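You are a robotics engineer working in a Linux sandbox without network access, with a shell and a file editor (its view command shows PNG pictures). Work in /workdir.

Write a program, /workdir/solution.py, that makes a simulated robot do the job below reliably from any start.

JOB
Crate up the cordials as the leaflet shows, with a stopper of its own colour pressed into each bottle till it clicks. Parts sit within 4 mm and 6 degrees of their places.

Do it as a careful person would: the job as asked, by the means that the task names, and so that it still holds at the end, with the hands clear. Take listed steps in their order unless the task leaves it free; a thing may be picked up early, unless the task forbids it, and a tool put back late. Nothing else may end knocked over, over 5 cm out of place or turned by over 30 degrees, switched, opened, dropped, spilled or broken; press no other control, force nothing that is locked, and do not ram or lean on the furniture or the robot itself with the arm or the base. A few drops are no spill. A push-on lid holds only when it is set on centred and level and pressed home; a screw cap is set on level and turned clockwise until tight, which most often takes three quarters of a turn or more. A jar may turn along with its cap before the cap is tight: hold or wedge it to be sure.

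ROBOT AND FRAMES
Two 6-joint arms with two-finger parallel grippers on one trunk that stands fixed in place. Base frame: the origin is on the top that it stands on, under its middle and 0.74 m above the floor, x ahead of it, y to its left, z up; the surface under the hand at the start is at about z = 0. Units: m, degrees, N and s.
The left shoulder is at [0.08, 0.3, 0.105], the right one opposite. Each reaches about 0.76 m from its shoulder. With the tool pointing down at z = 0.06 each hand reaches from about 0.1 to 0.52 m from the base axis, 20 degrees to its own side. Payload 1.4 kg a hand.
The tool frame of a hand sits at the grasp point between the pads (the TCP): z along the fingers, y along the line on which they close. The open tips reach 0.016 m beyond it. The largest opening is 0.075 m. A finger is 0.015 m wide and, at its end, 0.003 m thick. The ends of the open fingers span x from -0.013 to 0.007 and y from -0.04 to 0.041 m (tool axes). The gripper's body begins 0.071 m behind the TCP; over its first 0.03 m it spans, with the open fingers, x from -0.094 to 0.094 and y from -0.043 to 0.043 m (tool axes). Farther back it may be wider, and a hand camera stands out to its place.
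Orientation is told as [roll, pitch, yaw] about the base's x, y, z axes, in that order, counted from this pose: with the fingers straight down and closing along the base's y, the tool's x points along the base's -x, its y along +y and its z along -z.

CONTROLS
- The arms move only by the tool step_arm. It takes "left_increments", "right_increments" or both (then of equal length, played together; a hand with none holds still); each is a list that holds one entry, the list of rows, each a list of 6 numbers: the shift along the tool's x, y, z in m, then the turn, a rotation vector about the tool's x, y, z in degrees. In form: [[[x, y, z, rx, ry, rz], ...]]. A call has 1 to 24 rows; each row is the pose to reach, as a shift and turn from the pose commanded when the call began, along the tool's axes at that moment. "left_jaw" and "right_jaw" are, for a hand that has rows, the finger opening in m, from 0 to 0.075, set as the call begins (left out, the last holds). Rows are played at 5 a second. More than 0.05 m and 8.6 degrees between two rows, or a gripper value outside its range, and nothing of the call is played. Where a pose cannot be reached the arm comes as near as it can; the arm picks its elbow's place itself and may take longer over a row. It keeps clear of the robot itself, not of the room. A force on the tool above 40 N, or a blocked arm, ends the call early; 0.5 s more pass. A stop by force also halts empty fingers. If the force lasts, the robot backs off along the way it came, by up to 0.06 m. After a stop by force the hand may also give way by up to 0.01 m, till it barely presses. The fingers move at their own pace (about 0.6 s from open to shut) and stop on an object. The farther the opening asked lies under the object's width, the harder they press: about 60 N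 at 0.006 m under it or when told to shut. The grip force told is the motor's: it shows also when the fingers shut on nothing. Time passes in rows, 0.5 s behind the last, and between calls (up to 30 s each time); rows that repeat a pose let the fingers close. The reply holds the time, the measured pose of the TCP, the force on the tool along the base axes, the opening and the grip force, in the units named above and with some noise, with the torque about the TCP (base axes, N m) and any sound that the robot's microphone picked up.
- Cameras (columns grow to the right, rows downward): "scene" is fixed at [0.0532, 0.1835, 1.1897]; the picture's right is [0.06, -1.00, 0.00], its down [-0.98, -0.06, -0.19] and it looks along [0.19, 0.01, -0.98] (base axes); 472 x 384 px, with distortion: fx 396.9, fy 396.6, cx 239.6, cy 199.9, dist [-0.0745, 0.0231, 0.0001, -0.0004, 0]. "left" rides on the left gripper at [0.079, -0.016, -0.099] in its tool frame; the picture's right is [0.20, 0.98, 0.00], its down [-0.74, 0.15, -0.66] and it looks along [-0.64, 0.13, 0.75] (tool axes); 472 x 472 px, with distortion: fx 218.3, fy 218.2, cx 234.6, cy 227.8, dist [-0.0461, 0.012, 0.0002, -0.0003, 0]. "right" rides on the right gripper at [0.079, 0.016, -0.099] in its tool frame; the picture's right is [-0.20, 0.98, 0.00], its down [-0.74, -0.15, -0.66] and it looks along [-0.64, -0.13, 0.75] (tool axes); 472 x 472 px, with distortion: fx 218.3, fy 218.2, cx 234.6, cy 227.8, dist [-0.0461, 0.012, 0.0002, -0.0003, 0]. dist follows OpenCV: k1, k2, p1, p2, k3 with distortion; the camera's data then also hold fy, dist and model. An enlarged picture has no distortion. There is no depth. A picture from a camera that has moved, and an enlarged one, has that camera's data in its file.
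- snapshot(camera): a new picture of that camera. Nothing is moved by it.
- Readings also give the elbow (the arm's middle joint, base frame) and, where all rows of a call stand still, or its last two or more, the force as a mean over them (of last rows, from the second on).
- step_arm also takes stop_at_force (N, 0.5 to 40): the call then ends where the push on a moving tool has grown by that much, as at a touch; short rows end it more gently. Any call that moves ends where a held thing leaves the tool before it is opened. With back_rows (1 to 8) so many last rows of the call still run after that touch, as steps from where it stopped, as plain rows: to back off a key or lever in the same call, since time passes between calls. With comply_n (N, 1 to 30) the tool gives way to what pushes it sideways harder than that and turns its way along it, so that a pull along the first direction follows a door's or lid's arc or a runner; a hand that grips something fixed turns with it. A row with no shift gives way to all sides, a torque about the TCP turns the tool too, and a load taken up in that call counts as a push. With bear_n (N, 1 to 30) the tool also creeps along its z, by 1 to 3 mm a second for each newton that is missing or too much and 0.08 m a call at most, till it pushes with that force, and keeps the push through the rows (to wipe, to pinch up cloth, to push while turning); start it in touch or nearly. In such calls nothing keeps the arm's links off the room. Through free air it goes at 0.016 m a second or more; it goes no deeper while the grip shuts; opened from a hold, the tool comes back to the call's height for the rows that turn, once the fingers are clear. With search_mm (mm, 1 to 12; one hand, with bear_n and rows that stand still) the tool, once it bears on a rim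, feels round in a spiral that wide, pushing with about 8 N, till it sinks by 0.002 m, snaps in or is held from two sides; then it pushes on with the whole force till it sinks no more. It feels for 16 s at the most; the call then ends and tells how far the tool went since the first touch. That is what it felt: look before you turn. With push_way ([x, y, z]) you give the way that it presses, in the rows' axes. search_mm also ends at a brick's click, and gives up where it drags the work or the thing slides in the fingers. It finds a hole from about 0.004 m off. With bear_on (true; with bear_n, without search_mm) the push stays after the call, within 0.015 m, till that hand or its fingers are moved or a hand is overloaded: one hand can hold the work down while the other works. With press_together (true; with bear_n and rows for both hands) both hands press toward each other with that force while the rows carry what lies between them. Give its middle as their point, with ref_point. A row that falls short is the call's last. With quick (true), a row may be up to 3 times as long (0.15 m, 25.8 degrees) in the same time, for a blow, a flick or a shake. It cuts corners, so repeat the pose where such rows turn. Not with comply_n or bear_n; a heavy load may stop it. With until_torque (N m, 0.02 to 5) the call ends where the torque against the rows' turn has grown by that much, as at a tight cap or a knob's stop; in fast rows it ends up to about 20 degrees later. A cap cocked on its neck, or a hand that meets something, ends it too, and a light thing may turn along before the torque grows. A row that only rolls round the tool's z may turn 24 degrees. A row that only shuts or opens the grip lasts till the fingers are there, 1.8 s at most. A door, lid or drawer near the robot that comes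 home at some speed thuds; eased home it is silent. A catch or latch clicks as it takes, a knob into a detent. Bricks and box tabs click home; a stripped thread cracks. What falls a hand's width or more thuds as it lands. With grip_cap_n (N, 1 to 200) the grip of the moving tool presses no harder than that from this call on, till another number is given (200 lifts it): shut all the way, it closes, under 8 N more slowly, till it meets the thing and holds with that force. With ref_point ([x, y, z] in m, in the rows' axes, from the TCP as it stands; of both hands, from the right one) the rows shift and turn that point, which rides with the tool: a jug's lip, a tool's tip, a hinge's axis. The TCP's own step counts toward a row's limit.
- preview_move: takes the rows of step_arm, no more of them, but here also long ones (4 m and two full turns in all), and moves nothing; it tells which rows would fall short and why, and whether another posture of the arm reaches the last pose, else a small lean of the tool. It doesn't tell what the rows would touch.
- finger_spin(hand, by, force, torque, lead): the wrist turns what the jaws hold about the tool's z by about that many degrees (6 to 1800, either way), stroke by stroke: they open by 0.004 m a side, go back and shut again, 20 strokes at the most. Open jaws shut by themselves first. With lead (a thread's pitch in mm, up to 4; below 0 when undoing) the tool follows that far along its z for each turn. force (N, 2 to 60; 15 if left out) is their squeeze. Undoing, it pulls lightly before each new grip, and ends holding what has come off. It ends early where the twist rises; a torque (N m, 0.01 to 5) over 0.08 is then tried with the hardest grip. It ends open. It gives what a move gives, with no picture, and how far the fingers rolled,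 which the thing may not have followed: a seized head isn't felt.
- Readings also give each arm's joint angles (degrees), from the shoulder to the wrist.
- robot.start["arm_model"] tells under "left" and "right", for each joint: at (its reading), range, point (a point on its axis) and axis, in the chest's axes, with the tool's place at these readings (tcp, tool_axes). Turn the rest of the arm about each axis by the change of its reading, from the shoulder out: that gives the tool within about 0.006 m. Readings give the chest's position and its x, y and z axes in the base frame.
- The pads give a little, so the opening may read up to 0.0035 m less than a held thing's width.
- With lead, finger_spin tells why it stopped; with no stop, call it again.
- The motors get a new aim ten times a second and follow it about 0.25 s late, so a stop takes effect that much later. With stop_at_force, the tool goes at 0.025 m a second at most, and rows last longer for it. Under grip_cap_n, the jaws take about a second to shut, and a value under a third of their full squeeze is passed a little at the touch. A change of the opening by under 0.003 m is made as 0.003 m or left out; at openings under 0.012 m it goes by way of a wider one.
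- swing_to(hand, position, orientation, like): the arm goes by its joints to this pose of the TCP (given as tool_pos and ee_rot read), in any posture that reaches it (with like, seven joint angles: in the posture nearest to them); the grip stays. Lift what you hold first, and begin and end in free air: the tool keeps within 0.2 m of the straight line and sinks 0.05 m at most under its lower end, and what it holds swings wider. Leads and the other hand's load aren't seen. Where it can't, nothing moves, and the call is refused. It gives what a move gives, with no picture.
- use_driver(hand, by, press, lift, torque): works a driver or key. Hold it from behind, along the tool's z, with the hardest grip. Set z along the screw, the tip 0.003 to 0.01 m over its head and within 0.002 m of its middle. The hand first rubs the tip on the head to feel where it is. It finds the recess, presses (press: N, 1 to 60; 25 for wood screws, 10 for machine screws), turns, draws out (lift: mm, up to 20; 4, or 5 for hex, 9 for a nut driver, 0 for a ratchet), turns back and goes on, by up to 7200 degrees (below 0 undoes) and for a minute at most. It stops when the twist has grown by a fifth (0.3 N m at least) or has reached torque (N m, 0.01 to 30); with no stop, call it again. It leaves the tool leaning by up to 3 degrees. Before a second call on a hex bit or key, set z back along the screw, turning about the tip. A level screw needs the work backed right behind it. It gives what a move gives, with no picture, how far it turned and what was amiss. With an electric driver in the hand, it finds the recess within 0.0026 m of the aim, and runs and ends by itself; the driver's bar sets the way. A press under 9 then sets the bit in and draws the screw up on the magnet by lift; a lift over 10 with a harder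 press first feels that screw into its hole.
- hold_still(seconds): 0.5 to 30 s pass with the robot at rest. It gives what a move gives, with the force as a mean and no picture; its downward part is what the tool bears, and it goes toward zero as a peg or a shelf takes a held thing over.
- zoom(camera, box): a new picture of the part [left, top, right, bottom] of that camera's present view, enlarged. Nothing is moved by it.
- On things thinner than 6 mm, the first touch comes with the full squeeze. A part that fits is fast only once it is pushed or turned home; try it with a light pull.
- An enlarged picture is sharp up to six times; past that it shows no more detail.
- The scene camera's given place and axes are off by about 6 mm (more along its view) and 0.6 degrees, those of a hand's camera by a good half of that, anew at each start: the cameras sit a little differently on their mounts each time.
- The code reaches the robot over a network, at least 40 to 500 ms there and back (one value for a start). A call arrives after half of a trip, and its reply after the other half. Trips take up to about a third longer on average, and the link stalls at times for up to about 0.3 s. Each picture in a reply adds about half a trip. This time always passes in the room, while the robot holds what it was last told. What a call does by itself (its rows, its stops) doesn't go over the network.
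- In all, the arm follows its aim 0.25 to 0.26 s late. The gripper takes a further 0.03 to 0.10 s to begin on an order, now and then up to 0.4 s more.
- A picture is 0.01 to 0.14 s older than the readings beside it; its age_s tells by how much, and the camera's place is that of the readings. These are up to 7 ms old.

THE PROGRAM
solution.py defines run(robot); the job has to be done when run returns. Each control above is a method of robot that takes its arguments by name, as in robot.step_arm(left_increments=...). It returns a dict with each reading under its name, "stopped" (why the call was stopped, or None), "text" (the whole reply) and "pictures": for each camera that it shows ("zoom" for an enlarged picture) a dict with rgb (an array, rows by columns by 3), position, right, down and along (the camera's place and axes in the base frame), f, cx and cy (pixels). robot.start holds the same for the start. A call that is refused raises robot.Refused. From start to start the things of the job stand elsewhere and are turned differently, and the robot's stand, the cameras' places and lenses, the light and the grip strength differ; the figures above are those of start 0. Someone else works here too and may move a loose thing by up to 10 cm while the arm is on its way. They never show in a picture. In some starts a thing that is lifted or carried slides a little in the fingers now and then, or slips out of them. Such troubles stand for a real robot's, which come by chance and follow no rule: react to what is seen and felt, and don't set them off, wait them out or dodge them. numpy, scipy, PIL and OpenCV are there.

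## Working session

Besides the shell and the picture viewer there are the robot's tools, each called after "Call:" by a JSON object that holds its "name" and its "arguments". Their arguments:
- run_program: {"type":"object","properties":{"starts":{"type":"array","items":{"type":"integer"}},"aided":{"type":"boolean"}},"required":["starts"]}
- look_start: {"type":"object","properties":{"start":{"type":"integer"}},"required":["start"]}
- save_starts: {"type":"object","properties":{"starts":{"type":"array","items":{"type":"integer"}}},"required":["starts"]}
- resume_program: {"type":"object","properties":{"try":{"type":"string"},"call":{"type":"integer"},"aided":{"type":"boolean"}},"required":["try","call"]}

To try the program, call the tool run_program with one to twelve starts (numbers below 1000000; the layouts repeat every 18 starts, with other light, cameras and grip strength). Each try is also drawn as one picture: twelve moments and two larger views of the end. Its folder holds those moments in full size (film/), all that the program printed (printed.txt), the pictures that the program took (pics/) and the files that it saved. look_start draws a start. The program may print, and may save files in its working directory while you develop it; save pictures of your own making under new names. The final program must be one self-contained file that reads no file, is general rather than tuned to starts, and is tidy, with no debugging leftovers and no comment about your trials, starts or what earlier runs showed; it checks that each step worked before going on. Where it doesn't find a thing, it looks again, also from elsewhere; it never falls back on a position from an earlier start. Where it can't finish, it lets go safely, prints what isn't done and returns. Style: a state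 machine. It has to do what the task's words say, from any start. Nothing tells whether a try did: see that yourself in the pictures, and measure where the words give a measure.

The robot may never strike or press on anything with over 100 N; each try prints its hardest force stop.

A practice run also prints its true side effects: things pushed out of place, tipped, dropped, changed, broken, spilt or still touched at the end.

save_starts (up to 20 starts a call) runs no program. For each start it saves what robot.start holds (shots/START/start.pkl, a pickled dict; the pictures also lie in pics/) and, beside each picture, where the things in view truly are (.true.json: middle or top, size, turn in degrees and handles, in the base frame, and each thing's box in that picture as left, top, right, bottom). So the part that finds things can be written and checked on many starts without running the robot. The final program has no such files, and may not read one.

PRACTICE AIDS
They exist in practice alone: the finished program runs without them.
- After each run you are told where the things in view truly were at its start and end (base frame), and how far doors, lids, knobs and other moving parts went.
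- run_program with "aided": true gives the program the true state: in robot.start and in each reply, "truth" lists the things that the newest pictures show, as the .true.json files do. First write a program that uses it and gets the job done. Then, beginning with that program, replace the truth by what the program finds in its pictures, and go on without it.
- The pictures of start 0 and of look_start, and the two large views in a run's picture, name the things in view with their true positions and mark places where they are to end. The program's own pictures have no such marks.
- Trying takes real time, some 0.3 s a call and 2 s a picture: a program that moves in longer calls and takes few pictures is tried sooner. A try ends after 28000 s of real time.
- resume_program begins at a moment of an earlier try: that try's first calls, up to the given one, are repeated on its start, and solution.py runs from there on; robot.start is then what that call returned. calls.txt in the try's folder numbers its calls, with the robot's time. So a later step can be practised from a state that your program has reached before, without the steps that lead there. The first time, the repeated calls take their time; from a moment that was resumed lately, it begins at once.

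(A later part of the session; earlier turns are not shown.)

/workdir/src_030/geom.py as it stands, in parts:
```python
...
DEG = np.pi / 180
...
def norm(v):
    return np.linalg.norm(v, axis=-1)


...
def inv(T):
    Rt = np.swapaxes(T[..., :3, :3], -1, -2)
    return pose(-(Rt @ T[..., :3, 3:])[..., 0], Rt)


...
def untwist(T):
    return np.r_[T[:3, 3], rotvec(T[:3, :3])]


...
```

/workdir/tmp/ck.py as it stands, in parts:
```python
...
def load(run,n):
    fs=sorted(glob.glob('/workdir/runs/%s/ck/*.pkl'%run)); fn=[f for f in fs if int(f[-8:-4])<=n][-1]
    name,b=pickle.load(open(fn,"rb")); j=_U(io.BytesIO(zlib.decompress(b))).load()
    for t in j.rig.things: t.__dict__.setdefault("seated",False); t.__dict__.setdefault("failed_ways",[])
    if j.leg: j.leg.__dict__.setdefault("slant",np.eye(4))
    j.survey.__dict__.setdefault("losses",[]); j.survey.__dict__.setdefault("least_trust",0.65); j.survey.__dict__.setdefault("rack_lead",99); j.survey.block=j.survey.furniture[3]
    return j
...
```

```bash
cd /workdir && cat src/job.py
```

```text
from plan import *

# ---------------------------------------------------------------- the job


class Place(Spot):
    """Where a part belongs, and the part once it is there."""

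    def __init__(self, kind, flavour, local, bearer, entries):
        super().__init__(local, bearer, entries)
        self.kind, self.flavour, self.thing, self.reseats = kind, flavour, None, 0
        self.name = f"{flavour} {kind}" if flavour else kind

    def seats(self, thing):
        """Whether a thing is seen to sit in this place."""
        T, leeway = inv(self.pose) @ thing.pose, 1 + 0.3 * self.reseats
        shift = apply(T, UP * thing.shape.height / 2) - UP * thing.shape.height / 2
        return norm(shift[:2]) < 0.004 * leeway and shift[2] < 0.003 * leeway and tilt_of(T) < 5 * DEG


class Job:
    """The state machine: each state does one step, checks it, and returns the next state.

    prepare > search > choose > approach > reach > grasp > lift > carry > align > lower > (press) > release > verify,
    and on with choose till inspect > report. The crate goes grasp > draw > release. A trouble leads to recover, and
    too many in a row lead to give_up.
    """
    MOST_TROUBLES, MOST_LEGS = 9, 80
    MOST_PUSH = {"long divider": 9, "short divider": 9, "bottle": 5, "stopper": 5}
    SNAP_PUSHES = (20, 28, 36, 44, 52)

    def __init__(self, robot):
        self.rig = Rig(robot)
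        self.survey, self.pilot = Survey(self.rig), Pilot(self.rig)
        self.lookout = Lookout(self.rig, self.pilot, self.survey)
        self.crate, self.crate_home = self.survey.crate, None
        self.stages, self.leg, self.legs, self.troubles = [], None, 0, 0

    def run(self):
        state = self.prepare
        while state:
            try:
                state = state()
            except (Trouble, ValueError, IndexError) as trouble:
                print(f"Trouble: {trouble}.")
                self.troubles += 1
                if self.troubles < self.MOST_TROUBLES:
                    state = self.recover
                else:
                    state = self.give_up if self.troubles < self.MOST_TROUBLES + 3 else self.report

    # -- getting to know the table

    def prepare(self):
        for arm in self.rig.arms.values():
            self.pilot.rise(arm)
        return self.search

    def search(self):
        """Looks for all that is missing. A missing stopper does not hold up the steps before its own."""
        self.lookout.hunt()
        if self.crate.found and not self.stages:
            self.stages = self.lay_out()
        missing = [thing.name for thing in self.survey.missing() if thing.kind != "stopper"]
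        if missing:
            raise Trouble("not found: " + ", ".join(missing))
        if self.leg and self.leg.arm.load:
            self.aim_leg()
            self.post_other_arm(self.leg.arm.joints)
            return self.carry
        return self.choose

    def lay_out(self):
        """The places in the leaflet's order. The row that is farther from the nearer arm is the back row."""
        crate = self.crate
        foot = min((arm.foot.value[:3, 3] for arm in self.rig.arms.values()), key=lambda p: norm(p - crate.middle))
        far_x, far_y = np.where(apply(inv(crate.pose), foot)[:2] > 0, -1, 1)
        wall, slot = Crate.height - Crate.floor, Divider.height - Divider.slot_end
        stages = [[Place("long divider", None, pose(UP * Crate.floor), crate, (wall,))],
                  [Place("short divider", None, flat_pose(side * Crate.row, 0, np.pi / 2, Crate.floor), crate,
                         (Divider.height, wall, slot)) for side in (far_x, -far_x)]]
        for row in (far_y, -far_y):
            stages.append([Place("bottle", ("apple", "rhubarb", "plum")[k * row],
                                 pose((k * Crate.pitch, row * Crate.row, Crate.floor)), crate, (Divider.height, wall))
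                           for k in (far_x, 0, -far_x)])
        return stages + [[Place("stopper", cell.flavour, pose(UP * 0.1505), None, (Stopper.plug,))
                          for cell in stages[2] + stages[3]]]

    def places(self):
        return [place for stage in self.stages for place in stage]

    # -- choosing the next move

    def candidates(self, place):
        """The parts that may go into a place: one that is there already, else all of its kind that are left."""
        used = [other.thing for other in self.places()]
        things = [thing for thing in self.rig.known() if thing.name == place.name and thing not in used]
        return [thing for thing in things if norm((thing.pose - place.pose)[:3, 3]) < 0.025] or things

    def best_legs(self, place):
        """Legs for this place and for the next one of its kind, with the parts shared out in the cheapest way."""
        alike = [other for other in self.places() if other.name == place.name and not other.thing]
        places = sorted(alike, key=lambda other: other is not place)
        planners = [Planner(self.rig, thing) for thing in self.candidates(place)]
        legs = [[planner.first_leg(goal) for goal in places[:len(planners)]] for planner in planners]
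        choices = [[row[0]] + other[1:] for row, other in zip(legs, legs[::-1])]
        return min(choices, key=lambda choice: (choice[0] is None, sum(map(price_of, choice))), default=[None])

    def packed_bottles(self):
        """Stand-ins for the bottles as they will be in the crate."""
        return [(Bottle(cell.flavour), cell.pose) for cell in self.stages[2] + self.stages[3]]

    def hemmed_stoppers(self):
        """The stoppers beside the crate, with the price of taking each now and once the bottles are in."""
        for stopper in self.survey.stoppers:
            if stopper.known and stopper.bearer is None and norm(stopper.middle - self.crate.middle) < 0.2:
                planners = Planner(self.rig, stopper), Planner(self.rig, stopper, self.packed_bottles())
                yield stopper, *(min(planner.table(spot_of(stopper)).min(), NO_WAY) for planner in planners)

    def rescue_leg(self):
        """A leg that takes a stopper out into the open, before the bottles would bar the way to it."""
        for stopper, now, later in self.hemmed_stoppers():
            if later > now + 4:
                planner, packed = Planner(self.rig, stopper), Planner(self.rig, stopper, self.packed_bottles())
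                spots = planner.free_spots(12, stopper.shape.halts(1))
                spots.sort(key=lambda spot: spot.price + packed.table(spot).min() + planner.table(spot).min())
                return next(filter(None, map(planner.first_leg, spots[:3])), None)
        return None

    def crate_leg(self):
        """A short pull on the crate that brings the dividers' places and the stoppers within easy reach."""
        crate, now = self.crate, self.crate.pose
        home = now if self.crate_home is None else self.crate_home
        places = {place.name: place for place in self.stages[0] + self.stages[1] if not place.thing}.values()

        def price(T):
            crate.place.value = T
            prices = [price_of(leg) for place in places for leg in self.best_legs(place)]
            prices += [min(early + 4, later) for _, early, later in self.hemmed_stoppers()]
            crate.place.value = now
            return sum(max(price - 3, 0) for price in prices)

        least, best, planner = price(now) - 2.5, None, Planner(self.rig, crate)
        shifts = np.r_[np.zeros((1, 3)), circle(0.037, 0, np.radians([180, 135, -135, 90, -90, 0])),
                       circle(0.024, 0, np.radians([0, 90, 180, 270]))]
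        turns = turn(2, np.radians([0, 12, -12, 23, -23]))
        for T in [pose(shift) @ home @ turned for turned in turns for shift in shifts]:
            way = [now @ twist(untwist(inv(now) @ T) * share) for share in (0.35, 0.7, 1)]
            if least > 0 and min(map(planner.room, way)) > min(0.012, planner.room(now) - 0.002):
                cost = price(T)
                leg = planner.first_leg(Spot(T)) if cost < least else None
                if leg and cost + max(leg.price - 4, 0) < least:
                    least, best = cost + max(leg.price - 4, 0) - 0.3, leg
        return best

    def choose(self):
        """Plans the next leg of the first stage that is not complete."""
        for cell, mouth in zip(self.stages[2] + self.stages[3], self.stages[4]):
            mouth.bearer = cell.thing
        wanting = next(filter(None, ([place for place in stage if not place.thing] for stage in self.stages)), None)
        if self.leg and self.leg.failures:
            self.leg.thing.failed_ways.append((self.leg.arm, self.leg.hold))
        self.leg, self.legs = None, self.legs + 1
        if not wanting:
            return self.inspect
        if self.legs > self.MOST_LEGS:
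            return self.give_up
        if "divider" in wanting[0].kind:
            self.leg = self.crate_leg()
        if wanting[0].kind != "stopper":
            self.leg = self.leg or self.rescue_leg()
        for place in sorted(wanting, key=lambda place: place.reseats * place.in_neck):
            self.leg = self.leg or self.best_legs(place)[0]
        if not self.leg:
            for thing in self.candidates(wanting[0]):
                if thing.bearer is None:
                    self.survey.lose(thing)
            raise Trouble(f"no way is found to bring the {wanting[0].name} to its place")
        return self.approach

    # -- taking a thing

    def taking_pose(self, height=0.0):
        """The tool's pose with the fingers round the thing, or so high above that."""
        return lifted(self.leg.thing.pose @ self.leg.taking @ self.leg.hold.tool, height)

    def setting_pose(self, height=0.0):
        """The tool's pose with the thing at its target, or so high above that."""
        leg = self.leg
        tool = inv(leg.thing.place.value) if leg.arm.load else leg.hold.tool
        return lifted(leg.target.pose @ leg.setting @ leg.slant @ tool, height)

    def target_points(self):
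        """The corners of a box about the place where the held thing enters its target."""
        target, span = self.leg.target, np.array([-1, 1]) * (0.02 if self.leg.thing.kind == "stopper" else 0.04)
        return apply(target.pose, corners(span, span, target.rise + span / 2))

    def post_other_arm(self, *postures):
        """Has the other arm watch the target, clear of these postures and of the way on from the last of them."""
        leg, arm = self.leg, self.leg.arm
        goal = arm.posture_for(self.setting_pose(leg.target.rise))
        busy = np.r_[postures, np.linspace(postures[-1], goal, 5)]
        self.lookout.stand_by(self.rig.other(arm), busy, self.target_points(), sample_points(leg.thing))

    def approach(self):
        """Brings the hand over the thing, and looks on the way whether anything has been moved."""
        leg, arm = self.leg, self.leg.arm
        hover = arm.posture_for(self.taking_pose(HOVER))
        over = self.pilot.overhead(arm, hover)
        self.post_other_arm(arm.joints, over, hover)
        self.pilot.fly(arm, over, leg.hold.opening)
        if not self.lookout.all_in_place(("scene", arm.hand)):
            return self.search
        if self.has_moved():
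            return self.choose
        self.pilot.go(arm, hover)
        return self.reach

    def has_moved(self):
        """Whether the thing is no longer as the leg was planned for."""
        change = untwist(inv(self.leg.planned) @ self.leg.thing.pose)
        return norm(change[:3]) > 0.012 or norm(change[3:]) > 12 * DEG

    def reach(self):
        """From just above the thing, makes sure of it and puts the fingers round it."""
        arm, thing = self.leg.arm, self.leg.thing
        if sum(self.lookout.look([thing], (arm.hand, "scene"), thorough=True)[thing]) <= 0:
            self.survey.lose(thing.root)
            raise Trouble(f"the {thing.name} is not where it was")
        if self.has_moved():
            return self.choose
        arm.settle(self.taking_pose(HOVER), tolerance=0.002)
        arm.glide(self.taking_pose(), 0.008)
        verdicts = self.lookout.look([thing], (arm.hand,), strict=not self.leg.source.in_neck)[thing]
        if sum(verdicts) < 0 or arm.distance_to(self.taking_pose()) > 0.015:
            raise Trouble(f"the {thing.name} is not between the fingers")
        arm.settle(self.taking_pose(), tolerance=0.001)
        if arm.distance_to(self.taking_pose()) > 0.006:
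            raise Trouble(f"the fingers do not get round the {thing.name}")
        return self.grasp

    def grasp(self):
        """Shuts the fingers, and checks the grip by their opening."""
        leg, arm, thing, hold = self.leg, self.leg.arm, self.leg.thing, self.leg.hold
        pads = pose(apply(inv(hold.tool), hold.point))
        off = untwist(inv(arm.pose @ pads) @ self.taking_pose() @ pads) * [1, 0, 1, 0, 1, 0]
        arm.grip(0.0)
        if abs(arm.jaw - hold.width + 0.001) > min(0.005, 0.45 * hold.width):
            raise Trouble(f"the fingers did not close on the {thing.name}")
        thing.put(arm.pose @ pads @ twist(off) @ inv(pads) @ inv(hold.tool),
                  spread([0.0015, 0.0003, 0.0015], np.radians([0.7, 2, 0.7])), arm, arm.pose @ pads)
        arm.load, arm.held_width, self.rig.heard = thing, arm.jaw, ""
        set_in = leg.source.in_neck and leg.source.bearer is leg.target.bearer and leg.target.reseats < 2
        if set_in and tilt_of(thing.pose) < 10 * DEG:
            leg.setting = turn(2, yaw_of(inv(leg.target.pose) @ thing.pose))
            return self.lower
        return self.draw if thing is self.crate else self.lift

    def draw(self):
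        """Draws the crate over the table."""
        arm, rim = self.leg.arm, apply(self.crate.place.value, corners((-0.09, 0.09), (0,), (Crate.height,)))
        if self.crate_home is None:
            self.crate_home = self.leg.source.pose
        for _ in range(3):
            arm.glide(self.setting_pose(), 0.006)
            self.lookout.look([self.crate], (arm.hand, "scene"))
            if norm(arm.miss(self.setting_pose(), rim)).max() < 0.004:
                break
        self.leg.target = Spot(flat_pose(*self.crate.pose[:2, 3], yaw_of(self.crate.pose)))
        return self.release

    def lift(self):
        """Lifts the held thing clear of the spot that it is at, and checks how it is held."""
        leg, arm, thing = self.leg, self.leg.arm, self.leg.thing
        spot = min((leg.source, leg.target), key=lambda spot: norm((spot.pose - thing.pose)[:2, 3]))
        lack = (spot.pose - thing.pose)[2, 3] + spot.rise + 0.006
        arm.glide(lifted(arm.pose, np.clip(lack, 0.002, 0.1)), 0.008, push=0, learn=0)
        verdicts = self.lookout.look([thing], CAMERAS if leg.failures else (arm.hand, "scene"), strict=True)[thing]
        if sum(verdicts) < 0 and not leg.retreats:
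            raise Trouble(f"the {thing.name} is not seen in the fingers")
        if thing.kind == "bottle" and spot is leg.source and leg.slide > 0.008:
            print(f"The {thing.name} has slid in the fingers and is taken anew.")
            leg.target, leg.setting, leg.slant = leg.source, leg.taking, np.eye(4)
            return self.lower
        return self.carry if self.lookout.all_in_place(("scene",)) and self.crate.found else self.search

    # -- setting a thing down

    def aim_leg(self):
        """Aims the held thing at its target or, where that has proved too hard, at any spot that takes it."""
        leg, planner = self.leg, Planner(self.rig, self.leg.thing)
        if leg.retreats or not planner.redirect(leg, [leg.target]):
            leg.failures = max(leg.failures, leg.MOST_FAILURES)
            spots = [leg.source] * (not leg.source.in_neck) + planner.free_spots(24, leg.thing.shape.halts())
            if not planner.redirect(leg, spots):
                raise Trouble(f"the {leg.thing.name} can't be set down as it is held")

    def carry(self):
        """Brings the held thing over its target. After a failure the other arm first makes room anew."""
        leg, arm = self.leg, self.leg.arm
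        self.aim_leg()
        if leg.failures:
            self.post_other_arm(arm.joints)
        postures = self.pilot.space(arm).solve(self.setting_pose(leg.target.rise + np.array([0.012, 0.006, 0])))
        self.pilot.go(arm, postures[np.isnan(postures[:, 0]).argmin()])
        return self.align

    def key_points(self):
        """The points of the held thing that have to be in line, in the tool's frame."""
        half = getattr(self.leg.thing.shape, "half", 0.0)
        return apply(self.leg.thing.place.value, [(-half, 0, 0), (half, 0, 0)])

    def height(self):
        """How far the held thing is above its target."""
        return self.leg.arm.miss(self.setting_pose(), self.key_points())[:, 2].mean()

    def measure(self):
        """Looks at the held thing and at what bears its target with all cameras, and returns the verdicts."""
        leg, hand, bearer = self.leg, self.leg.arm.hand, self.leg.target.bearer
        things, X = [leg.thing] + [bearer] * bool(bearer), np.r_[sample_points(leg.thing), self.target_points()]
        return self.lookout.look(things, (hand, OTHER[hand], "scene"), X, strict=True)

    def align(self):
        """Measures the held thing against its target, and corrects till it is right above it."""
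        leg, arm, bearer = self.leg, self.leg.arm, self.leg.target.bearer
        if not self.lookout.all_in_place(("scene",) if bearer else ("scene", arm.hand)):
            return self.search
        for _ in range(4):
            verdicts = self.measure()
            if sum(verdicts[leg.thing]) < 0:
                if leg.retreats:
                    break
                raise Trouble(f"the {leg.thing.name} is not seen in the fingers")
            if bearer and sum(verdicts[bearer]) + sum(verdicts[bearer.root]) < 0:
                self.survey.lose(bearer.root)
                return self.search
            miss = arm.miss(self.setting_pose(leg.target.rise), self.key_points())
            if norm(miss[:, :2]).max() > 0.025:
                raise Trouble(f"the {leg.thing.name} is far off its target")
            arm.settle(self.setting_pose(leg.target.rise), self.key_points())
            if norm(miss).max() < 0.003:
                break
        return self.lower

    def lower(self):
        """Lowers the held thing step by step. Where it is held up, it is by turns pushed a little and aimed anew."""
        leg, arm, entries = self.leg, self.leg.arm, (*self.leg.target.entries, 0.0, -1.0)
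        wanted = lowest = self.height()
        tries, aside, stride = 0, np.eye(4), 0.024
        for _ in range(50):
            height, off = self.height(), norm(arm.miss(aside @ self.setting_pose(), self.key_points())[:, :2].mean(0))
            lowest, tries = (height, 0) if height < lowest - 0.005 else (lowest, tries)
            if tries > 6 or height < -0.008:
                break
            if height - wanted < 0.005:  # it follows: go on, in short steps past each entry
                wanted = min(wanted, height + 0.002)
                entry = max(entry for entry in entries if entry - 0.004 < max(wanted, height))
                wanted = max(wanted - stride, min(entry + 0.003, wanted - 0.005)) if entry >= 0 else wanted - 0.005
                arm.glide(aside @ self.setting_pose(wanted), 0.006, learn=0.5 * (wanted > entries[0]), push=0)
            elif height < (0.03 if leg.retreats and not leg.target.bearer else 0.007):  # it has landed
                arm.glide(self.setting_pose(height - 0.002), learn=0, push=5)
                return self.press if leg.target.in_neck and leg.finishes else self.release
            elif arm.push == 0 and off < 0.0025:  # it is held up though in line
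                wanted, push = height - 0.007, min(1 + 1.5 * tries, self.MOST_PUSH[leg.thing.kind])
                arm.glide(aside @ self.setting_pose(wanted), 0.006, learn=0, push=push)
            else:  # it may have tipped in the fingers: ease off, look, and level it at its higher end
                tries, stride = tries + 1, 0.01
                aside = pose(circle(0.002 * (tries > 1), 0, np.array([2.4 * tries]))[0])
                arm.glide(aside @ self.setting_pose(height + 0.005), learn=0, push=0)
                self.measure()
                top = arm.miss(self.setting_pose(), self.key_points())[:, 2].max()
                arm.settle(aside @ self.setting_pose(max(top, height + 0.005)), self.key_points(), 0.001)
                wanted = self.height()
        raise Trouble(f"the {leg.thing.name} does not go into its place")

    def press(self):
        """Presses a stopper harder and harder till it snaps in."""
        arm = self.leg.arm
        try:
            for push in self.SNAP_PUSHES:
                if not self.rig.heard:
                    arm.pulse(self.setting_pose(self.height()), push)
        except Trouble:
            if arm.lost_load:
                raise
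        return self.release

    def release(self):
        leg, arm, thing = self.leg, self.leg.arm, self.leg.thing
        arm.let_go(leg.hold.opening)
        thing.bearer = leg.target.bearer
        self.survey.suppose(thing, leg.target.pose @ leg.setting, 0.6)
        arm.glide(lifted(arm.pose, HOVER), 0.01, learn=0)
        return self.verify

    def verify(self):
        """Checks that the thing sits in its place; for a stopper, that it has clicked."""
        arm, thing, target = self.leg.arm, self.leg.thing, self.leg.target
        if sum(self.lookout.look([thing], (arm.hand, OTHER[arm.hand], "scene"), thorough=True)[thing]) < 0:
            self.survey.lose(thing)
            raise Trouble(f"the {thing.name} is not seen where it was set down")
        if isinstance(target, Place) and self.leg.finishes:
            if not (self.rig.heard if target.in_neck else target.seats(thing)):
                target.reseats += 1
                raise Trouble(f"the {thing.name} " + ("did not click" if target.in_neck else "does not sit right"))
            thing.seat(target.local[2, 3])
            target.thing, self.troubles = thing, 0
        return self.choose

    # -- when a step has failed

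    def recover(self):
        """Goes on with what is still held, else frees the hand."""
        leg = self.leg
        if leg is None:
            return self.search
        arm, leg.failures = leg.arm, leg.failures + 1
        if arm.load and not arm.lost_load and arm.load is not self.crate:
            return self.lift
        dropped = arm.load
        if dropped:
            self.survey.lose(dropped)
        arm.let_go(max(leg.hold.opening, arm.jaw))
        self.pilot.climb(arm)
        if dropped:
            return self.trace
        return self.search if self.survey.missing() else self.choose

    def trace(self):
        """Looks whether what has slipped out came down on the leg's target or source."""
        leg, thing = self.leg, self.leg.thing
        for spot, turned in ((leg.target, leg.setting), (leg.source, leg.taking)):
            if spot.bearer:
                thing.bearer = spot.bearer
                self.survey.suppose(thing, spot.pose @ turned, 1)
                if sum(self.lookout.look([thing], CAMERAS)[thing]) > 0:
                    return self.choose
                thing.bearer, thing.found = None, False
        return self.search

    # -- the end

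    def withdraw(self):
        for arm in self.rig.arms.values():
            self.pilot.fly(arm, self.pilot.parked(arm, 15 * DEG))

    def inspect(self):
        """Takes the hands away and looks the crate over."""
        self.withdraw()
        verdicts = self.lookout.look([place.thing for place in self.places()], CAMERAS)
        for place in self.places():
            if sum(verdicts[place.thing]) < 0:
                place.thing = None
        return self.report

    def give_up(self):
        """Sets down what is held right where it is, and takes the hands away."""
        for arm in self.rig.arms.values():
            wanted = arm.pose
            while arm.load and not arm.lost_load and (arm.pose - wanted)[2, 3] < 0.007:
                wanted = lifted(wanted, -0.005)
                arm.glide(wanted, learn=0, push=0)
            if arm.load:
                self.survey.lose(arm.load)
                arm.let_go(self.leg.hold.opening)
                self.pilot.rise(arm)
        self.withdraw()
        return self.report

    def report(self):
        undone = [place.name for place in self.places() if not place.thing] if self.stages else ["everything"]
        print(f"Not done: {', '.join(undone)}." if undone else "The crate is packed and all bottles are stoppered.")


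def run(robot):
    Job(robot).run()
```

```bash
cd /workdir && cat src/plan.py
```

```text
from look import *

# ---------------------------------------------------------------- choosing how to move a thing

HOVER = 0.035
NO_WAY = 30  # the price that stands for a move that can't be made


class Hold:
    """A way to hold a thing: a point of it, which lies so far down the pads, and the lean of the tool against it."""

    def __init__(self, point, depth, lean, width, gap, price=0.0, heading=0, roll=0):
        self.point, self.width, self.opening = np.array(point, float), width, min(width + 2 * gap, OPEN)
        self.tool = tool_pose(point, heading * DEG, lean * DEG) @ turn(0, roll * DEG) @ pose((-PAD_MIDDLE, 0, -depth))
        self.price, self.presses = price + (min(abs(lean), 60) / 45) ** 2, abs(lean) < 56


def holds_for(thing):
    """The holds of a thing, and the turns about its own z that leave it the same."""
    shape, leans = thing.shape, (-40, -25, -12, 0, 10, 20, 28, 36, 44, 52, 60)
    if isinstance(shape, Crate):
        walls = [((0, s * 0.061, 0.074), 0.008, 0) for s in (-1, 1)]
        walls += [((s * 0.0915, y, 0.074), 0.01, 90) for s in (-1, 1) for y in (-0.028, 0.028)]
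        return [Hold(point, -0.002, lean, width, 0.01, 0, heading + flip)
                for point, width, heading in walls for flip in (0, 180) for lean in leans], np.zeros(1)
    if isinstance(shape, Divider):
        places = (0, -0.058, 0.058) if shape.half > 0.07 else (-0.022, 0.022, -0.034, 0.034)
        return [Hold((x, 0, shape.height - down), 0, lean, 0.004, 0.009, 12 * abs(x))
                for x in places for down in (0.006, 0.02) for lean in leans], np.array([0, np.pi])
    if isinstance(shape, Bottle):
        holds = [Hold((0, 0, 0.153), 0, lean, 0.028, 0.014) for lean in leans + (70, 80)]
        holds += [Hold((0, 0, 0.085), 0.002, lean, 0.052, 0.012, 1) for lean in (-75, 55, 64, 73, 90, 105, 120)]
    else:
        holds = [Hold((0, 0, 0.0145), FINGER_END - 0.007, 0, 0.029, 0.007, 4, roll=roll) for roll in (-90, 90)]
        for lean in leans + (-55, -70, -90, -110, -122, -135, -155, 70, 80, 90, 102, 115, 128, 140, 155, 180):
            beyond = 0.007 * abs(np.cos(lean * DEG)) + 0.01 * abs(np.sin(lean * DEG))
            height = shape.plug + 0.0005 + beyond if abs(lean) <= 60 else 0.022 if abs(lean) < 120 else 0.026 - beyond
            holds.append(Hold((0, 0, height), FINGER_END - 0.007, lean, 0.03, 0.011))
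    return holds, np.arange(36) * np.pi / 18


class Spot:
    """A pose for a thing, counted from what bears it there. On its way down the thing meets guides at the entries."""

    def __init__(self, local, bearer=None, entries=(0.014,), price=0.0):
        self.local, self.bearer, self.entries, self.price = local, bearer, entries, price
        self.rise = entries[0] + 0.006

    @property
    def pose(self):
        return self.bearer.pose @ self.local if self.bearer else self.local

    @property
    def in_neck(self):
        return self.bearer is not None and self.bearer.kind == "bottle"


def spot_of(thing):
    """The spot where a thing is now."""
    in_crate = thing.bearer is not None and thing.bearer.kind == "crate"
    return Spot(thing.place.value, thing.bearer, (Divider.height if in_crate else 0.015,))


class Leg:
    """One arm takes a thing from one spot to another. At each, the hold is turned about the thing's z."""
    MOST_FAILURES = 3

    def __init__(self, thing, way, source, target, turns, price):
        self.thing, (self.arm, self.hold), self.source, self.target = thing, way, source, target
        self.taking, self.setting, self.price = *turn(2, turns), price
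        self.slant, self.planned, self.failures = np.eye(4), source.pose, 0

    @property
    def retreats(self):
        """Whether the leg has failed so often that the thing is only to be set down somewhere."""
        return self.failures >= self.MOST_FAILURES

    @property
    def slide(self):
        """How far the held thing has moved between the pads."""
        return norm(apply(self.hold.tool @ self.thing.place.value, self.hold.point) - self.hold.point)

    @property
    def finishes(self):
        """A stopper that is held at a steep lean is only set in. It is pressed in a second leg."""
        return not self.target.in_neck or self.hold.presses or self.source.in_neck


def price_of(leg):
    return leg.price if leg else NO_WAY


class Planner:
    """Finds the cheapest chain of legs that brings a thing to its goal, by way of free spots on the table."""
    LEG_PRICE = 3.0

    def __init__(self, rig, thing, to_come=()):
        self.rig, self.thing = rig, thing
        self.holds, self.spins = holds_for(thing)
        self.others = [other for other in rig.known() if not other.rides_on(thing)]
        self.spaces = {arm: Space(arm, self.others, rig.fixed_balls(arm), rig.walls()) for arm in rig.arms.values()}
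        for space in self.spaces.values():
            space.obstacles += to_come

    @cached_property
    def ways(self):
        return [(arm, hold) for arm in self.spaces for hold in self.holds if self.fits(arm, hold)]

    def fits(self, arm, hold):
        """Whether the palm keeps off the held thing, and the whole hand off what rides on that."""
        balls = moved_balls(self.thing.pose @ hold.tool, hand_balls(arm.hand, hold.opening))
        palm = balls[:len(PALM_BALLS) + len(CAMERA_BALLS)]
        return all(part.gap(palm if part is self.thing else balls) > 0.003
                   for part in self.rig.known() if part.rides_on(self.thing))

    def own_price(self, arm, hold):
        """A way of holding costs more for each failure with one like it."""
        return hold.price + 1.5 * sum(arm is tried and np.abs(hold.tool - like.tool).max() < 0.22
                                      for tried, like in self.thing.failed_ways)

    def prices(self, arm, hold, spot):
        """The price of having the tool at a spot, for each turn of the hold about the thing."""
        space, tools = self.spaces[arm], spot.pose @ turn(2, self.spins) @ hold.tool
        again = self.LEG_PRICE * (1 + (self.thing.bearer is spot.bearer)) * (spot.in_neck and not hold.presses)
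        Q = space.solve(lifted(tools[:, None], np.array([0, 0.3, 1]) * max(spot.rise, HOVER)))
        prices, ok = np.full(len(tools), np.inf), ~np.isnan(Q).any((1, 2))
        if ok.any():
            Q = Q[ok]
            room = space.clearance(Q.reshape(-1, 6), hand_balls(arm.hand, hold.opening)).reshape(-1, 3).min(1)
            strain = np.maximum(1 - space.slack(Q).min(1) / (12 * DEG), 0) ** 2
            awkward = 0.5 * Q[:, 0, 4] ** 2 + 0.1 * Q[:, 0, 5] ** 2
            prices[ok] = np.where(room > 0.001, 4 * np.maximum(1 - room / 0.014, 0) ** 2 + 4 * strain + awkward, np.inf)
        return prices + again

    def table(self, spot):
        """Prices for each way of holding (rows) and each turn (columns)."""
        return np.array([self.prices(*way, spot) for way in self.ways])

    def room(self, T):
        """How near the thing would come to any other at this pose."""
        balls = moved_balls(T, self.thing.shape.balls)
        return min(other.gap(balls) for other in self.others)

    def free_spots(self, count, halts):
        """Spots on the table with room about them. The table reaches at least as far back as the arms' feet."""
        rng, spots, ahead = self.rig.rng, [], self.rig.walls()[:, :3]
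        rear = np.min([ahead @ arm.foot.value[:3, 3] for arm in self.spaces], 0) + 0.05
        sides = np.clip([other.middle[1] for other in self.others] + [-0.38, 0.38], -0.5, 0.5)
        holders = [other for other in self.others if other.kind in ("crate", "rack")]
        for _ in range(40 * count if halts else 0):
            T = flat_pose(rng.uniform(0.14, 0.52), rng.uniform(sides.min(), sides.max()), rng.uniform(-np.pi, np.pi))
            T = T @ halts[len(spots) % len(halts)]
            room = self.room(T) * (ahead @ T[:3, 3] > rear).all()
            if room > 0.025 and all(norm((holder.pose - T)[:2, 3]) >= 0.1 for holder in holders):
                spots.append(Spot(T, price=self.LEG_PRICE + 2 * max(1 - room / 0.07, 0)))
            if len(spots) == count:
                break
        return spots

    def first_leg(self, goal):
        """The first leg of the cheapest chain, or None. Its price is that of the whole chain."""
        source, spots, tables = spot_of(self.thing), [goal], [self.table(goal)]
        if np.isinf(tables[0]).all():
            return None
        start, own = self.table(source), np.array([self.own_price(*way) for way in self.ways])
        halts = self.thing.shape.halts(source.pose[2, 2])
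        for batch in range(5):
            least = np.array([table.min(1) for table in tables])
            onward = np.r_[0, np.full(len(spots) - 1, np.inf)]
            for _ in range(3):
                by_way = (least + onward[:, None]).min(0) + own
                onward[1:] = (least + by_way).min(1)[1:] + [spot.price for spot in spots[1:]]
            totals = start.min(1) + own + least + onward[:, None]
            if totals.min() < 5 + 3 * batch or not halts or np.isinf(start).all():
                break
            more = self.free_spots(12, halts)
            spots, tables = spots + more, tables + [self.table(spot) for spot in more]
        if np.isinf(totals.min()):
            return None
        k, way = np.unravel_index(totals.argmin(), totals.shape)
        turns = self.spins[[start[way].argmin(), tables[k][way].argmin()]]
        return Leg(self.thing, self.ways[way], source, spots[k], turns, totals.min())

    def redirect(self, leg, spots):
        """Aims a leg at the cheapest of these spots, for the thing as it truly lies in the fingers.

        Where it must, the thing comes down a little aslant. Returns whether there is a way.
        """
        hold, tool, angles, prices = copy(leg.hold), inv(self.thing.place.value), (0, 2, -2, 4, -4), []
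        slants = [pose(R=rot(tool[:3, 1] * angle * DEG)) for angle in angles]
        for angle, slant in zip(angles, slants):
            hold.tool = slant @ tool
            prices.append([self.prices(leg.arm, hold, spot) + spot.price + 1.5 * abs(angle) for spot in spots])
        if np.isinf(prices).all():
            return False
        i, k, spin = np.unravel_index(np.argmin(prices), np.shape(prices))
        leg.target, leg.setting, leg.slant = spots[k], turn(2, self.spins[spin]), slants[i]
        return True
```

```bash
cd /workdir && cat > tmp/t87.py <<'EOF'
import sys; sys.path.insert(0,'/workdir/tmp')
from ck import *
np.set_printoptions(precision=1,suppress=True,linewidth=190)
E=pickle.load(open('runs/034_start100/exp.pkl','rb'))
rows=[]
for k,e in enumerate(E):
    c0,c1,m0,m1=e['c0'],e['Ts'][-1],e['m0'],e['m1']
    dc=(c1-c0)[:3,3]*1000; dm=(m1-m0)[:3,3]*1000; err1=(c1-m1)[:3,3]*1000; err0=(c0-m0)[:3,3]*1000
    rc=norm(untwist(inv(c0)@c1)[3:])/DEG; rm=norm(untwist(inv(m0)@m1)[3:])/DEG
    re0=norm(untwist(inv(m0)@c0)[3:])/DEG; re1=norm(untwist(inv(m1)@c1)[3:])/DEG
    nstill=sum(np.allclose(T,c1,atol=1e-9) for T in e['Ts'])-1
    rows.append((bool(e['stop']),e['name'],len(e['Ts']),nstill,norm(dc),dc[2],rc,norm(dm),rm,norm(err0),norm(err1),re0,re1,e['dt']))
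for r in rows:
    if r[0]: print('%d %-5s n%2d still%d dc %5.1f dz %5.1f rc %4.1f | dm %5.1f rm %4.1f | e0 %5.1f e1 %5.1f re0 %4.1f re1 %4.1f dt %.2f'%r)
print([e['stop'] for e in E if e['stop']][:3])
EOF
./py tmp/t87.py
```

```text
1 507   n 6 still1 dc  10.1 dz  -8.7 rc  4.7 | dm  33.7 rm  1.4 | e0  41.2 e1  66.3 re0  6.9 re1 12.8 dt 2.50
1 507   n 6 still1 dc  10.1 dz  -8.7 rc  4.7 | dm  31.6 rm  1.0 | e0  43.9 e1  67.0 re0  7.3 re1 12.9 dt 2.50
1 507   n 6 still1 dc  10.1 dz  -8.7 rc  4.7 | dm  28.3 rm  1.0 | e0  46.4 e1  66.1 re0  7.3 re1 12.9 dt 2.50
1 507   n 6 still1 dc  10.1 dz  -8.7 rc  4.7 | dm  32.5 rm  1.6 | e0  43.2 e1  67.0 re0  6.8 re1 13.1 dt 2.50
1 507   n 6 still1 dc  10.1 dz  -8.7 rc  4.7 | dm  31.2 rm  1.0 | e0  45.7 e1  68.4 re0  7.5 re1 13.1 dt 2.50
1 h1    n 2 still0 dc  26.0 dz -26.0 rc  0.0 | dm  56.8 rm  6.1 | e0  36.6 e1  67.4 re0  6.7 re1 12.8 dt 1.70
1 down1 n 4 still0 dc   4.0 dz  -4.0 rc  0.0 | dm  23.4 rm  4.8 | e0  45.0 e1  63.9 re0  7.3 re1 12.1 dt 2.10
1 rnd   n 5 still1 dc   1.5 dz   1.4 rc  0.2 | dm  23.7 rm  4.9 | e0  39.4 e1  64.2 re0  7.4 re1 12.4 dt 2.30
1 rnd   n 6 still3 dc   1.2 dz  -1.2 rc  7.2 | dm  35.1 rm  0.6 | e0  38.3 e1  71.9 re0  6.7 re1 13.7 dt 2.50
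1 rnd   n 7 still3 dc   8.9 dz  -7.0 rc  1.5 | dm  29.2 rm  3.3 | e0  42.6 e1  64.7 re0  7.7 re1 12.5 dt 2.70
1 rnd   n 7 still3 dc   5.0 dz  -2.3 rc  4.0 | dm  27.8 rm  1.6 | e0  44.1 e1  68.8 re0  7.8 re1 13.3 dt 2.70
1 rnd   n 3 still1 dc   1.0 dz   0.6 rc  0.7 | dm  23.6 rm  4.4 | e0  44.0 e1  67.7 re0  7.9 re1 13.0 dt 1.90
1 rnd   n 2 still0 dc   7.9 dz  -1.1 rc  2.1 | dm  30.2 rm  6.7 | e0  44.2 e1  71.1 re0  7.9 re1 12.4 dt 1.70
1 rnd   n 2 still0 dc   6.3 dz  -4.9 rc  2.9 | dm  30.5 rm  2.5 | e0  44.3 e1  69.9 re0  7.9 re1 13.4 dt 1.70
1 rnd   n 5 still3 dc  25.5 dz  16.3 rc  0.2 | dm  24.6 rm  5.4 | e0  37.7 e1  67.0 re0  6.3 re1 11.8 dt 2.30
1 rnd   n 9 still1 dc  27.1 dz  22.9 rc  3.4 | dm  19.3 rm  3.2 | e0  35.0 e1  72.1 re0  6.6 re1 13.1 dt 3.20
1 rnd   n 5 still4 dc   0.0 dz   0.0 rc  0.0 | dm  20.2 rm  4.3 | e0  55.5 e1  74.9 re0  9.2 re1 13.4 dt 2.30
1 rnd   n11 still3 dc   2.7 dz  -1.3 rc  0.0 | dm  16.6 rm  3.7 | e0  57.8 e1  72.2 re0  9.5 re1 13.1 dt 3.50
1 rnd   n 7 still3 dc   0.8 dz  -0.7 rc  4.3 | dm  16.1 rm  0.5 | e0  54.1 e1  69.1 re0  9.0 re1 13.2 dt 2.70
1 rnd   n 5 still1 dc   1.4 dz   1.4 rc  5.4 | dm  24.8 rm  0.7 | e0  46.1 e1  72.3 re0  7.6 re1 13.5 dt 2.30
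1 rnd   n 8 still0 dc   2.3 dz   2.2 rc  0.1 | dm  21.5 rm  4.4 | e0  44.2 e1  67.2 re0  7.9 re1 12.4 dt 2.90
1 rnd   n 3 still1 dc   0.3 dz  -0.0 rc  0.1 | dm  24.9 rm  5.1 | e0  45.5 e1  69.9 re0  8.0 re1 13.2 dt 1.90
1 rnd   n 3 still1 dc   2.9 dz   2.9 rc  0.5 | dm  22.3 rm  4.7 | e0  42.5 e1  67.1 re0  7.5 re1 12.7 dt 1.90
1 rnd   n 5 still3 dc  11.9 dz  11.6 rc  0.3 | dm  19.0 rm  4.6 | e0  43.8 e1  72.9 re0  7.8 re1 12.7 dt 2.40
1 rnd   n 5 still1 dc   8.1 dz   7.0 rc  3.6 | dm  20.7 rm  1.7 | e0  44.3 e1  70.7 re0  8.1 re1 13.3 dt 2.30
1 rnd   n 8 still0 dc  10.6 dz  -4.6 rc  5.2 | dm  26.6 rm  0.3 | e0  41.4 e1  63.0 re0  7.1 re1 12.5 dt 3.00
1 rnd   n 5 still3 dc  16.1 dz  15.2 rc  0.0 | dm  17.9 rm  4.8 | e0  42.0 e1  72.7 re0  8.2 re1 13.0 dt 2.30
1 rnd   n 3 still1 dc  26.1 dz -24.8 rc  1.5 | dm  50.0 rm  4.6 | e0  38.7 e1  64.0 re0  6.5 re1 12.5 dt 1.90
1 rnd   n 5 still1 dc   4.1 dz   3.1 rc  0.0 | dm  20.9 rm  4.3 | e0  42.4 e1  65.6 re0  7.7 re1 12.0 dt 2.30
1 rnd   n11 still3 dc   1.7 dz  -0.6 rc  0.3 | dm  21.5 rm  4.5 | e0  43.5 e1  64.0 re0  7.5 re1 11.6 dt 3.50
1 rnd   n 5 still1 dc   2.4 dz   1.8 rc  0.8 | dm  22.4 rm  4.6 | e0  43.1 e1  66.4 re0  7.8 re1 11.6 dt 2.30
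1 rnd   n 3 still1 dc  22.7 dz -16.9 rc  0.3 | dm  59.1 rm  7.0 | e0  30.3 e1  70.5 re0  6.5 re1 13.2 dt 1.90
1 rnd   n 9 still1 dc  15.2 dz  -8.5 rc  0.0 | dm  23.4 rm  4.1 | e0  49.9 e1  61.9 re0  8.0 re1 12.1 dt 3.00
1 rnd   n 2 still0 dc   9.4 dz   8.4 rc  0.6 | dm  14.6 rm  4.4 | e0  42.9 e1  64.7 re0  7.2 re1 12.1 dt 1.80
1 rnd   n 7 still3 dc   1.3 dz  -0.0 rc  3.2 | dm  26.5 rm  2.9 | e0  38.3 e1  64.9 re0  6.4 re1 12.5 dt 2.70
1 rnd   n 9 still1 dc   2.2 dz  -1.2 rc  5.8 | dm  28.3 rm  0.5 | e0  46.1 e1  73.2 re0  7.6 re1 13.8 dt 3.10
1 rnd   n 2 still0 dc   2.0 dz   1.8 rc  0.3 | dm  22.2 rm  4.6 | e0  44.4 e1  67.8 re0  8.1 re1 13.0 dt 1.70
['stopped in row 6 (left hand): the arm was blocked; the commanded pose is now the measured one', 'stopped in row 6 (left hand): the arm was blocked; the commanded pose is now the measured one', 'stopped in row 6 (left hand): the arm was blocked; the commanded pose is now the measured one']
```

```bash
cd /workdir && cat >> tmp/t87.py <<'EOF'
print()
U=[r for r in rows if not r[0]]
ex=np.array([r[13]-0.2*r[2] for r in U]); print(np.unique(np.round(ex,1),return_counts=True))
for r in sorted(U,key=lambda r:-r[12])[:45]: print('%d %-5s n%2d still%d dc %5.1f dz %5.1f rc %4.1f | dm %5.1f rm %4.1f | e0 %5.1f e1 %5.1f re0 %4.1f re1 %4.1f dt %.2f'%r, '%.1f'%(r[13]-.2*r[2]))
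print(np.histogram([r[12] for r in U],bins=np.arange(4,12,0.5)))
print(np.histogram([r[10] for r in U],bins=np.arange(20,70,4)))
EOF
./py tmp/t87.py | tail -56
```

```text
1 rnd   n 3 still1 dc  22.7 dz -16.9 rc  0.3 | dm  59.1 rm  7.0 | e0  30.3 e1  70.5 re0  6.5 re1 13.2 dt 1.90
1 rnd   n 9 still1 dc  15.2 dz  -8.5 rc  0.0 | dm  23.4 rm  4.1 | e0  49.9 e1  61.9 re0  8.0 re1 12.1 dt 3.00
1 rnd   n 2 still0 dc   9.4 dz   8.4 rc  0.6 | dm  14.6 rm  4.4 | e0  42.9 e1  64.7 re0  7.2 re1 12.1 dt 1.80
1 rnd   n 7 still3 dc   1.3 dz  -0.0 rc  3.2 | dm  26.5 rm  2.9 | e0  38.3 e1  64.9 re0  6.4 re1 12.5 dt 2.70
1 rnd   n 9 still1 dc   2.2 dz  -1.2 rc  5.8 | dm  28.3 rm  0.5 | e0  46.1 e1  73.2 re0  7.6 re1 13.8 dt 3.10
1 rnd   n 2 still0 dc   2.0 dz   1.8 rc  0.3 | dm  22.2 rm  4.6 | e0  44.4 e1  67.8 re0  8.1 re1 13.0 dt 1.70
['stopped in row 6 (left hand): the arm was blocked; the commanded pose is now the measured one', 'stopped in row 6 (left hand): the arm was blocked; the commanded pose is now the measured one', 'stopped in row 6 (left hand): the arm was blocked; the commanded pose is now the measured one']

(array([0.7, 0.8, 0.9, 1. ]), array([  7, 306,  14,   3]))
0 rnd   n 8 still0 dc  29.5 dz  28.0 rc  3.5 | dm  17.5 rm  2.4 | e0  41.5 e1  54.1 re0  7.6 re1  9.0 dt 2.50 0.9
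0 rnd   n 4 still1 dc  39.2 dz -34.9 rc  4.3 | dm  41.5 rm  4.0 | e0  43.6 e1  46.6 re0  8.0 re1  8.3 dt 1.60 0.8
0 rnd   n 9 still1 dc   3.8 dz   2.6 rc  0.0 | dm   4.5 rm  0.5 | e0  51.0 e1  50.1 re0  8.7 re1  8.2 dt 2.60 0.8
0 rnd   n 3 still1 dc   8.8 dz   5.6 rc  3.8 | dm   5.1 rm  2.6 | e0  39.6 e1  46.1 re0  7.0 re1  8.2 dt 1.40 0.8
0 rnd   n 5 still1 dc   5.7 dz   1.8 rc  2.4 | dm   4.8 rm  1.7 | e0  44.0 e1  44.5 re0  7.6 re1  8.2 dt 1.80 0.8
0 h1    n 3 still0 dc  30.0 dz -30.0 rc  0.0 | dm  25.5 rm  0.3 | e0  49.3 e1  44.6 re0  7.9 re1  8.2 dt 1.40 0.8
0 rnd   n 5 still3 dc   0.9 dz  -0.5 rc  0.6 | dm   0.4 rm  0.5 | e0  45.1 e1  44.4 re0  8.1 re1  8.2 dt 1.80 0.8
0 rnd   n 7 still3 dc   5.3 dz   1.8 rc  2.2 | dm   2.2 rm  1.5 | e0  42.6 e1  45.1 re0  7.4 re1  8.2 dt 2.20 0.8
0 rnd   n 2 still0 dc  14.1 dz -13.5 rc  0.3 | dm  10.0 rm  0.5 | e0  46.6 e1  42.0 re0  8.3 re1  8.2 dt 1.20 0.8
0 rnd   n 9 still1 dc   4.0 dz  -3.4 rc  0.5 | dm   3.1 rm  0.1 | e0  45.0 e1  43.8 re0  7.7 re1  8.2 dt 2.60 0.8
0 rnd   n 5 still3 dc   8.7 dz  -6.3 rc  0.4 | dm   7.4 rm  0.4 | e0  44.8 e1  45.1 re0  7.9 re1  8.1 dt 1.80 0.8
0 h1    n 3 still0 dc  30.0 dz -30.0 rc  0.0 | dm  22.3 rm  0.1 | e0  50.3 e1  42.5 re0  8.0 re1  8.1 dt 1.40 0.8
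0 rnd   n 2 still0 dc  17.4 dz -10.2 rc  3.8 | dm  21.8 rm  2.4 | e0  38.3 e1  44.3 re0  6.7 re1  8.1 dt 1.20 0.8
0 rnd   n10 still1 dc  51.6 dz -47.6 rc  3.6 | dm  57.7 rm  2.1 | e0  37.6 e1  44.6 re0  6.4 re1  8.1 dt 2.80 0.8
0 rnd   n 5 still1 dc   5.7 dz  -4.9 rc  0.0 | dm   6.4 rm  0.1 | e0  43.8 e1  44.7 re0  8.2 re1  8.1 dt 1.80 0.8
0 rnd   n 3 still1 dc  12.0 dz  -5.6 rc  0.2 | dm  11.0 rm  0.4 | e0  44.7 e1  44.4 re0  8.1 re1  8.1 dt 1.40 0.8
0 rnd   n 7 still3 dc   2.6 dz   0.5 rc  0.0 | dm   1.7 rm  0.2 | e0  46.2 e1  46.5 re0  8.1 re1  8.1 dt 2.20 0.8
0 rnd   n 3 still1 dc   3.9 dz   3.6 rc  1.7 | dm  10.1 rm  2.5 | e0  52.2 e1  46.2 re0  8.9 re1  8.1 dt 1.40 0.8
0 rnd   n 4 still0 dc  29.5 dz -26.3 rc  0.5 | dm  31.3 rm  0.9 | e0  39.8 e1  42.2 re0  6.8 re1  8.1 dt 1.60 0.8
0 rnd   n 3 still1 dc   9.6 dz   8.0 rc  4.1 | dm   8.1 rm  3.9 | e0  44.2 e1  45.5 re0  7.8 re1  8.0 dt 1.40 0.8
0 rnd   n 8 still0 dc  20.8 dz -17.6 rc  0.9 | dm  23.3 rm  0.5 | e0  39.2 e1  43.6 re0  6.7 re1  8.0 dt 2.40 0.8
0 rnd   n 4 still0 dc  25.8 dz  -1.5 rc  1.1 | dm  27.7 rm  2.4 | e0  57.5 e1  44.2 re0  9.4 re1  8.0 dt 1.60 0.8
0 h1    n 2 still0 dc  26.0 dz -26.0 rc  0.0 | dm  29.7 rm  1.0 | e0  40.3 e1  44.0 re0  7.0 re1  8.0 dt 1.20 0.8
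0 rnd   n 3 still1 dc   4.2 dz   3.9 rc  0.0 | dm   2.0 rm  0.3 | e0  47.9 e1  49.9 re0  8.2 re1  8.0 dt 1.40 0.8
0 h1    n 3 still0 dc  30.0 dz -30.0 rc  0.0 | dm  24.3 rm  0.4 | e0  48.3 e1  42.5 re0  7.6 re1  8.0 dt 1.40 0.8
0 rnd   n10 still1 dc  37.7 dz -29.5 rc  4.1 | dm  43.1 rm  2.5 | e0  38.6 e1  45.1 re0  6.2 re1  8.0 dt 2.80 0.8
0 rnd   n 2 still0 dc   2.5 dz  -0.6 rc  0.0 | dm   2.2 rm  0.2 | e0  43.4 e1  44.1 re0  7.8 re1  8.0 dt 1.20 0.8
0 rnd   n 3 still1 dc   3.7 dz   3.5 rc  3.3 | dm   7.8 rm  2.9 | e0  47.8 e1  44.3 re0  7.6 re1  7.9 dt 1.40 0.8
0 rnd   n 8 still3 dc  41.6 dz -33.0 rc  3.2 | dm  43.2 rm  4.0 | e0  41.1 e1  44.0 re0  7.2 re1  7.9 dt 2.40 0.8
0 rnd   n 5 still1 dc   1.6 dz  -0.3 rc  0.0 | dm   1.4 rm  0.0 | e0  44.1 e1  44.2 re0  8.0 re1  7.9 dt 1.80 0.8
0 rnd   n 8 still0 dc  19.1 dz  18.9 rc  2.1 | dm   7.2 rm  0.7 | e0  36.2 e1  48.1 re0  6.5 re1  7.9 dt 2.40 0.8
0 rnd   n 9 still1 dc   1.2 dz  -0.8 rc  0.5 | dm   4.1 rm  0.9 | e0  50.1 e1  45.2 re0  8.2 re1  7.9 dt 2.60 0.8
0 rnd   n 3 still1 dc   0.6 dz  -0.6 rc  0.0 | dm   0.5 rm  0.1 | e0  42.8 e1  42.4 re0  7.8 re1  7.9 dt 1.40 0.8
0 h1    n 2 still0 dc  26.0 dz -26.0 rc  0.0 | dm  28.6 rm  0.7 | e0  41.3 e1  43.8 re0  7.2 re1  7.9 dt 1.20 0.8
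0 rnd   n 3 still1 dc  15.0 dz -10.2 rc  0.0 | dm  16.4 rm  1.2 | e0  39.0 e1  42.6 re0  6.8 re1  7.9 dt 1.40 0.8
0 rnd   n 3 still1 dc  15.9 dz  14.0 rc  0.4 | dm   8.9 rm  0.8 | e0  39.9 e1  47.9 re0  6.9 re1  7.9 dt 1.40 0.8
0 rnd   n 4 still0 dc   1.2 dz   0.1 rc  0.9 | dm   4.5 rm  1.2 | e0  44.7 e1  49.0 re0  7.6 re1  7.9 dt 1.50 0.7
0 rnd   n 7 still3 dc  14.7 dz  -6.7 rc  4.3 | dm  15.0 rm  4.4 | e0  42.2 e1  44.1 re0  8.1 re1  7.9 dt 2.20 0.8
0 rnd   n 9 still8 dc   0.0 dz   0.0 rc  0.0 | dm   0.4 rm  0.0 | e0  43.3 e1  43.7 re0  7.9 re1  7.9 dt 2.60 0.8
0 rnd   n 5 still1 dc   7.8 dz  -2.5 rc  0.4 | dm   7.6 rm  0.8 | e0  46.2 e1  44.2 re0  8.1 re1  7.9 dt 1.90 0.9
0 rnd   n 9 still1 dc   5.7 dz  -5.6 rc  0.0 | dm   4.9 rm  0.1 | e0  45.1 e1  44.3 re0  8.0 re1  7.9 dt 2.70 0.9
0 rnd   n 4 still1 dc  50.0 dz -50.0 rc  7.5 | dm  62.5 rm  5.5 | e0  31.2 e1  43.3 re0  5.8 re1  7.9 dt 1.60 0.8
0 rnd   n 3 still1 dc  21.6 dz -18.3 rc  0.1 | dm  22.3 rm  0.4 | e0  43.7 e1  44.1 re0  7.6 re1  7.8 dt 1.40 0.8
0 rnd   n 6 still1 dc  35.1 dz -29.7 rc  0.0 | dm  34.3 rm  0.7 | e0  44.0 e1  43.7 re0  7.1 re1  7.8 dt 2.00 0.8
0 rnd   n 2 still0 dc   8.2 dz  -7.1 rc  0.3 | dm   6.7 rm  0.2 | e0  45.4 e1  43.0 re0  7.7 re1  7.8 dt 1.20 0.8
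(array([ 0,  0,  0, 21, 59, 79, 79, 69, 22,  1,  0,  0,  0,  0,  0]), array([ 4. ,  4.5,  5. ,  5.5,  6. ,  6.5,  7. ,  7.5,  8. ,  8.5,  9. ,  9.5, 10. , 10.5, 11. , 11.5]))
(array([  0,   0,  13,  35, 108, 106,  55,  12,   1,   0,   0,   0]), array([20, 24, 28, 32, 36, 40, 44, 48, 52, 56, 60, 64, 68]))
```

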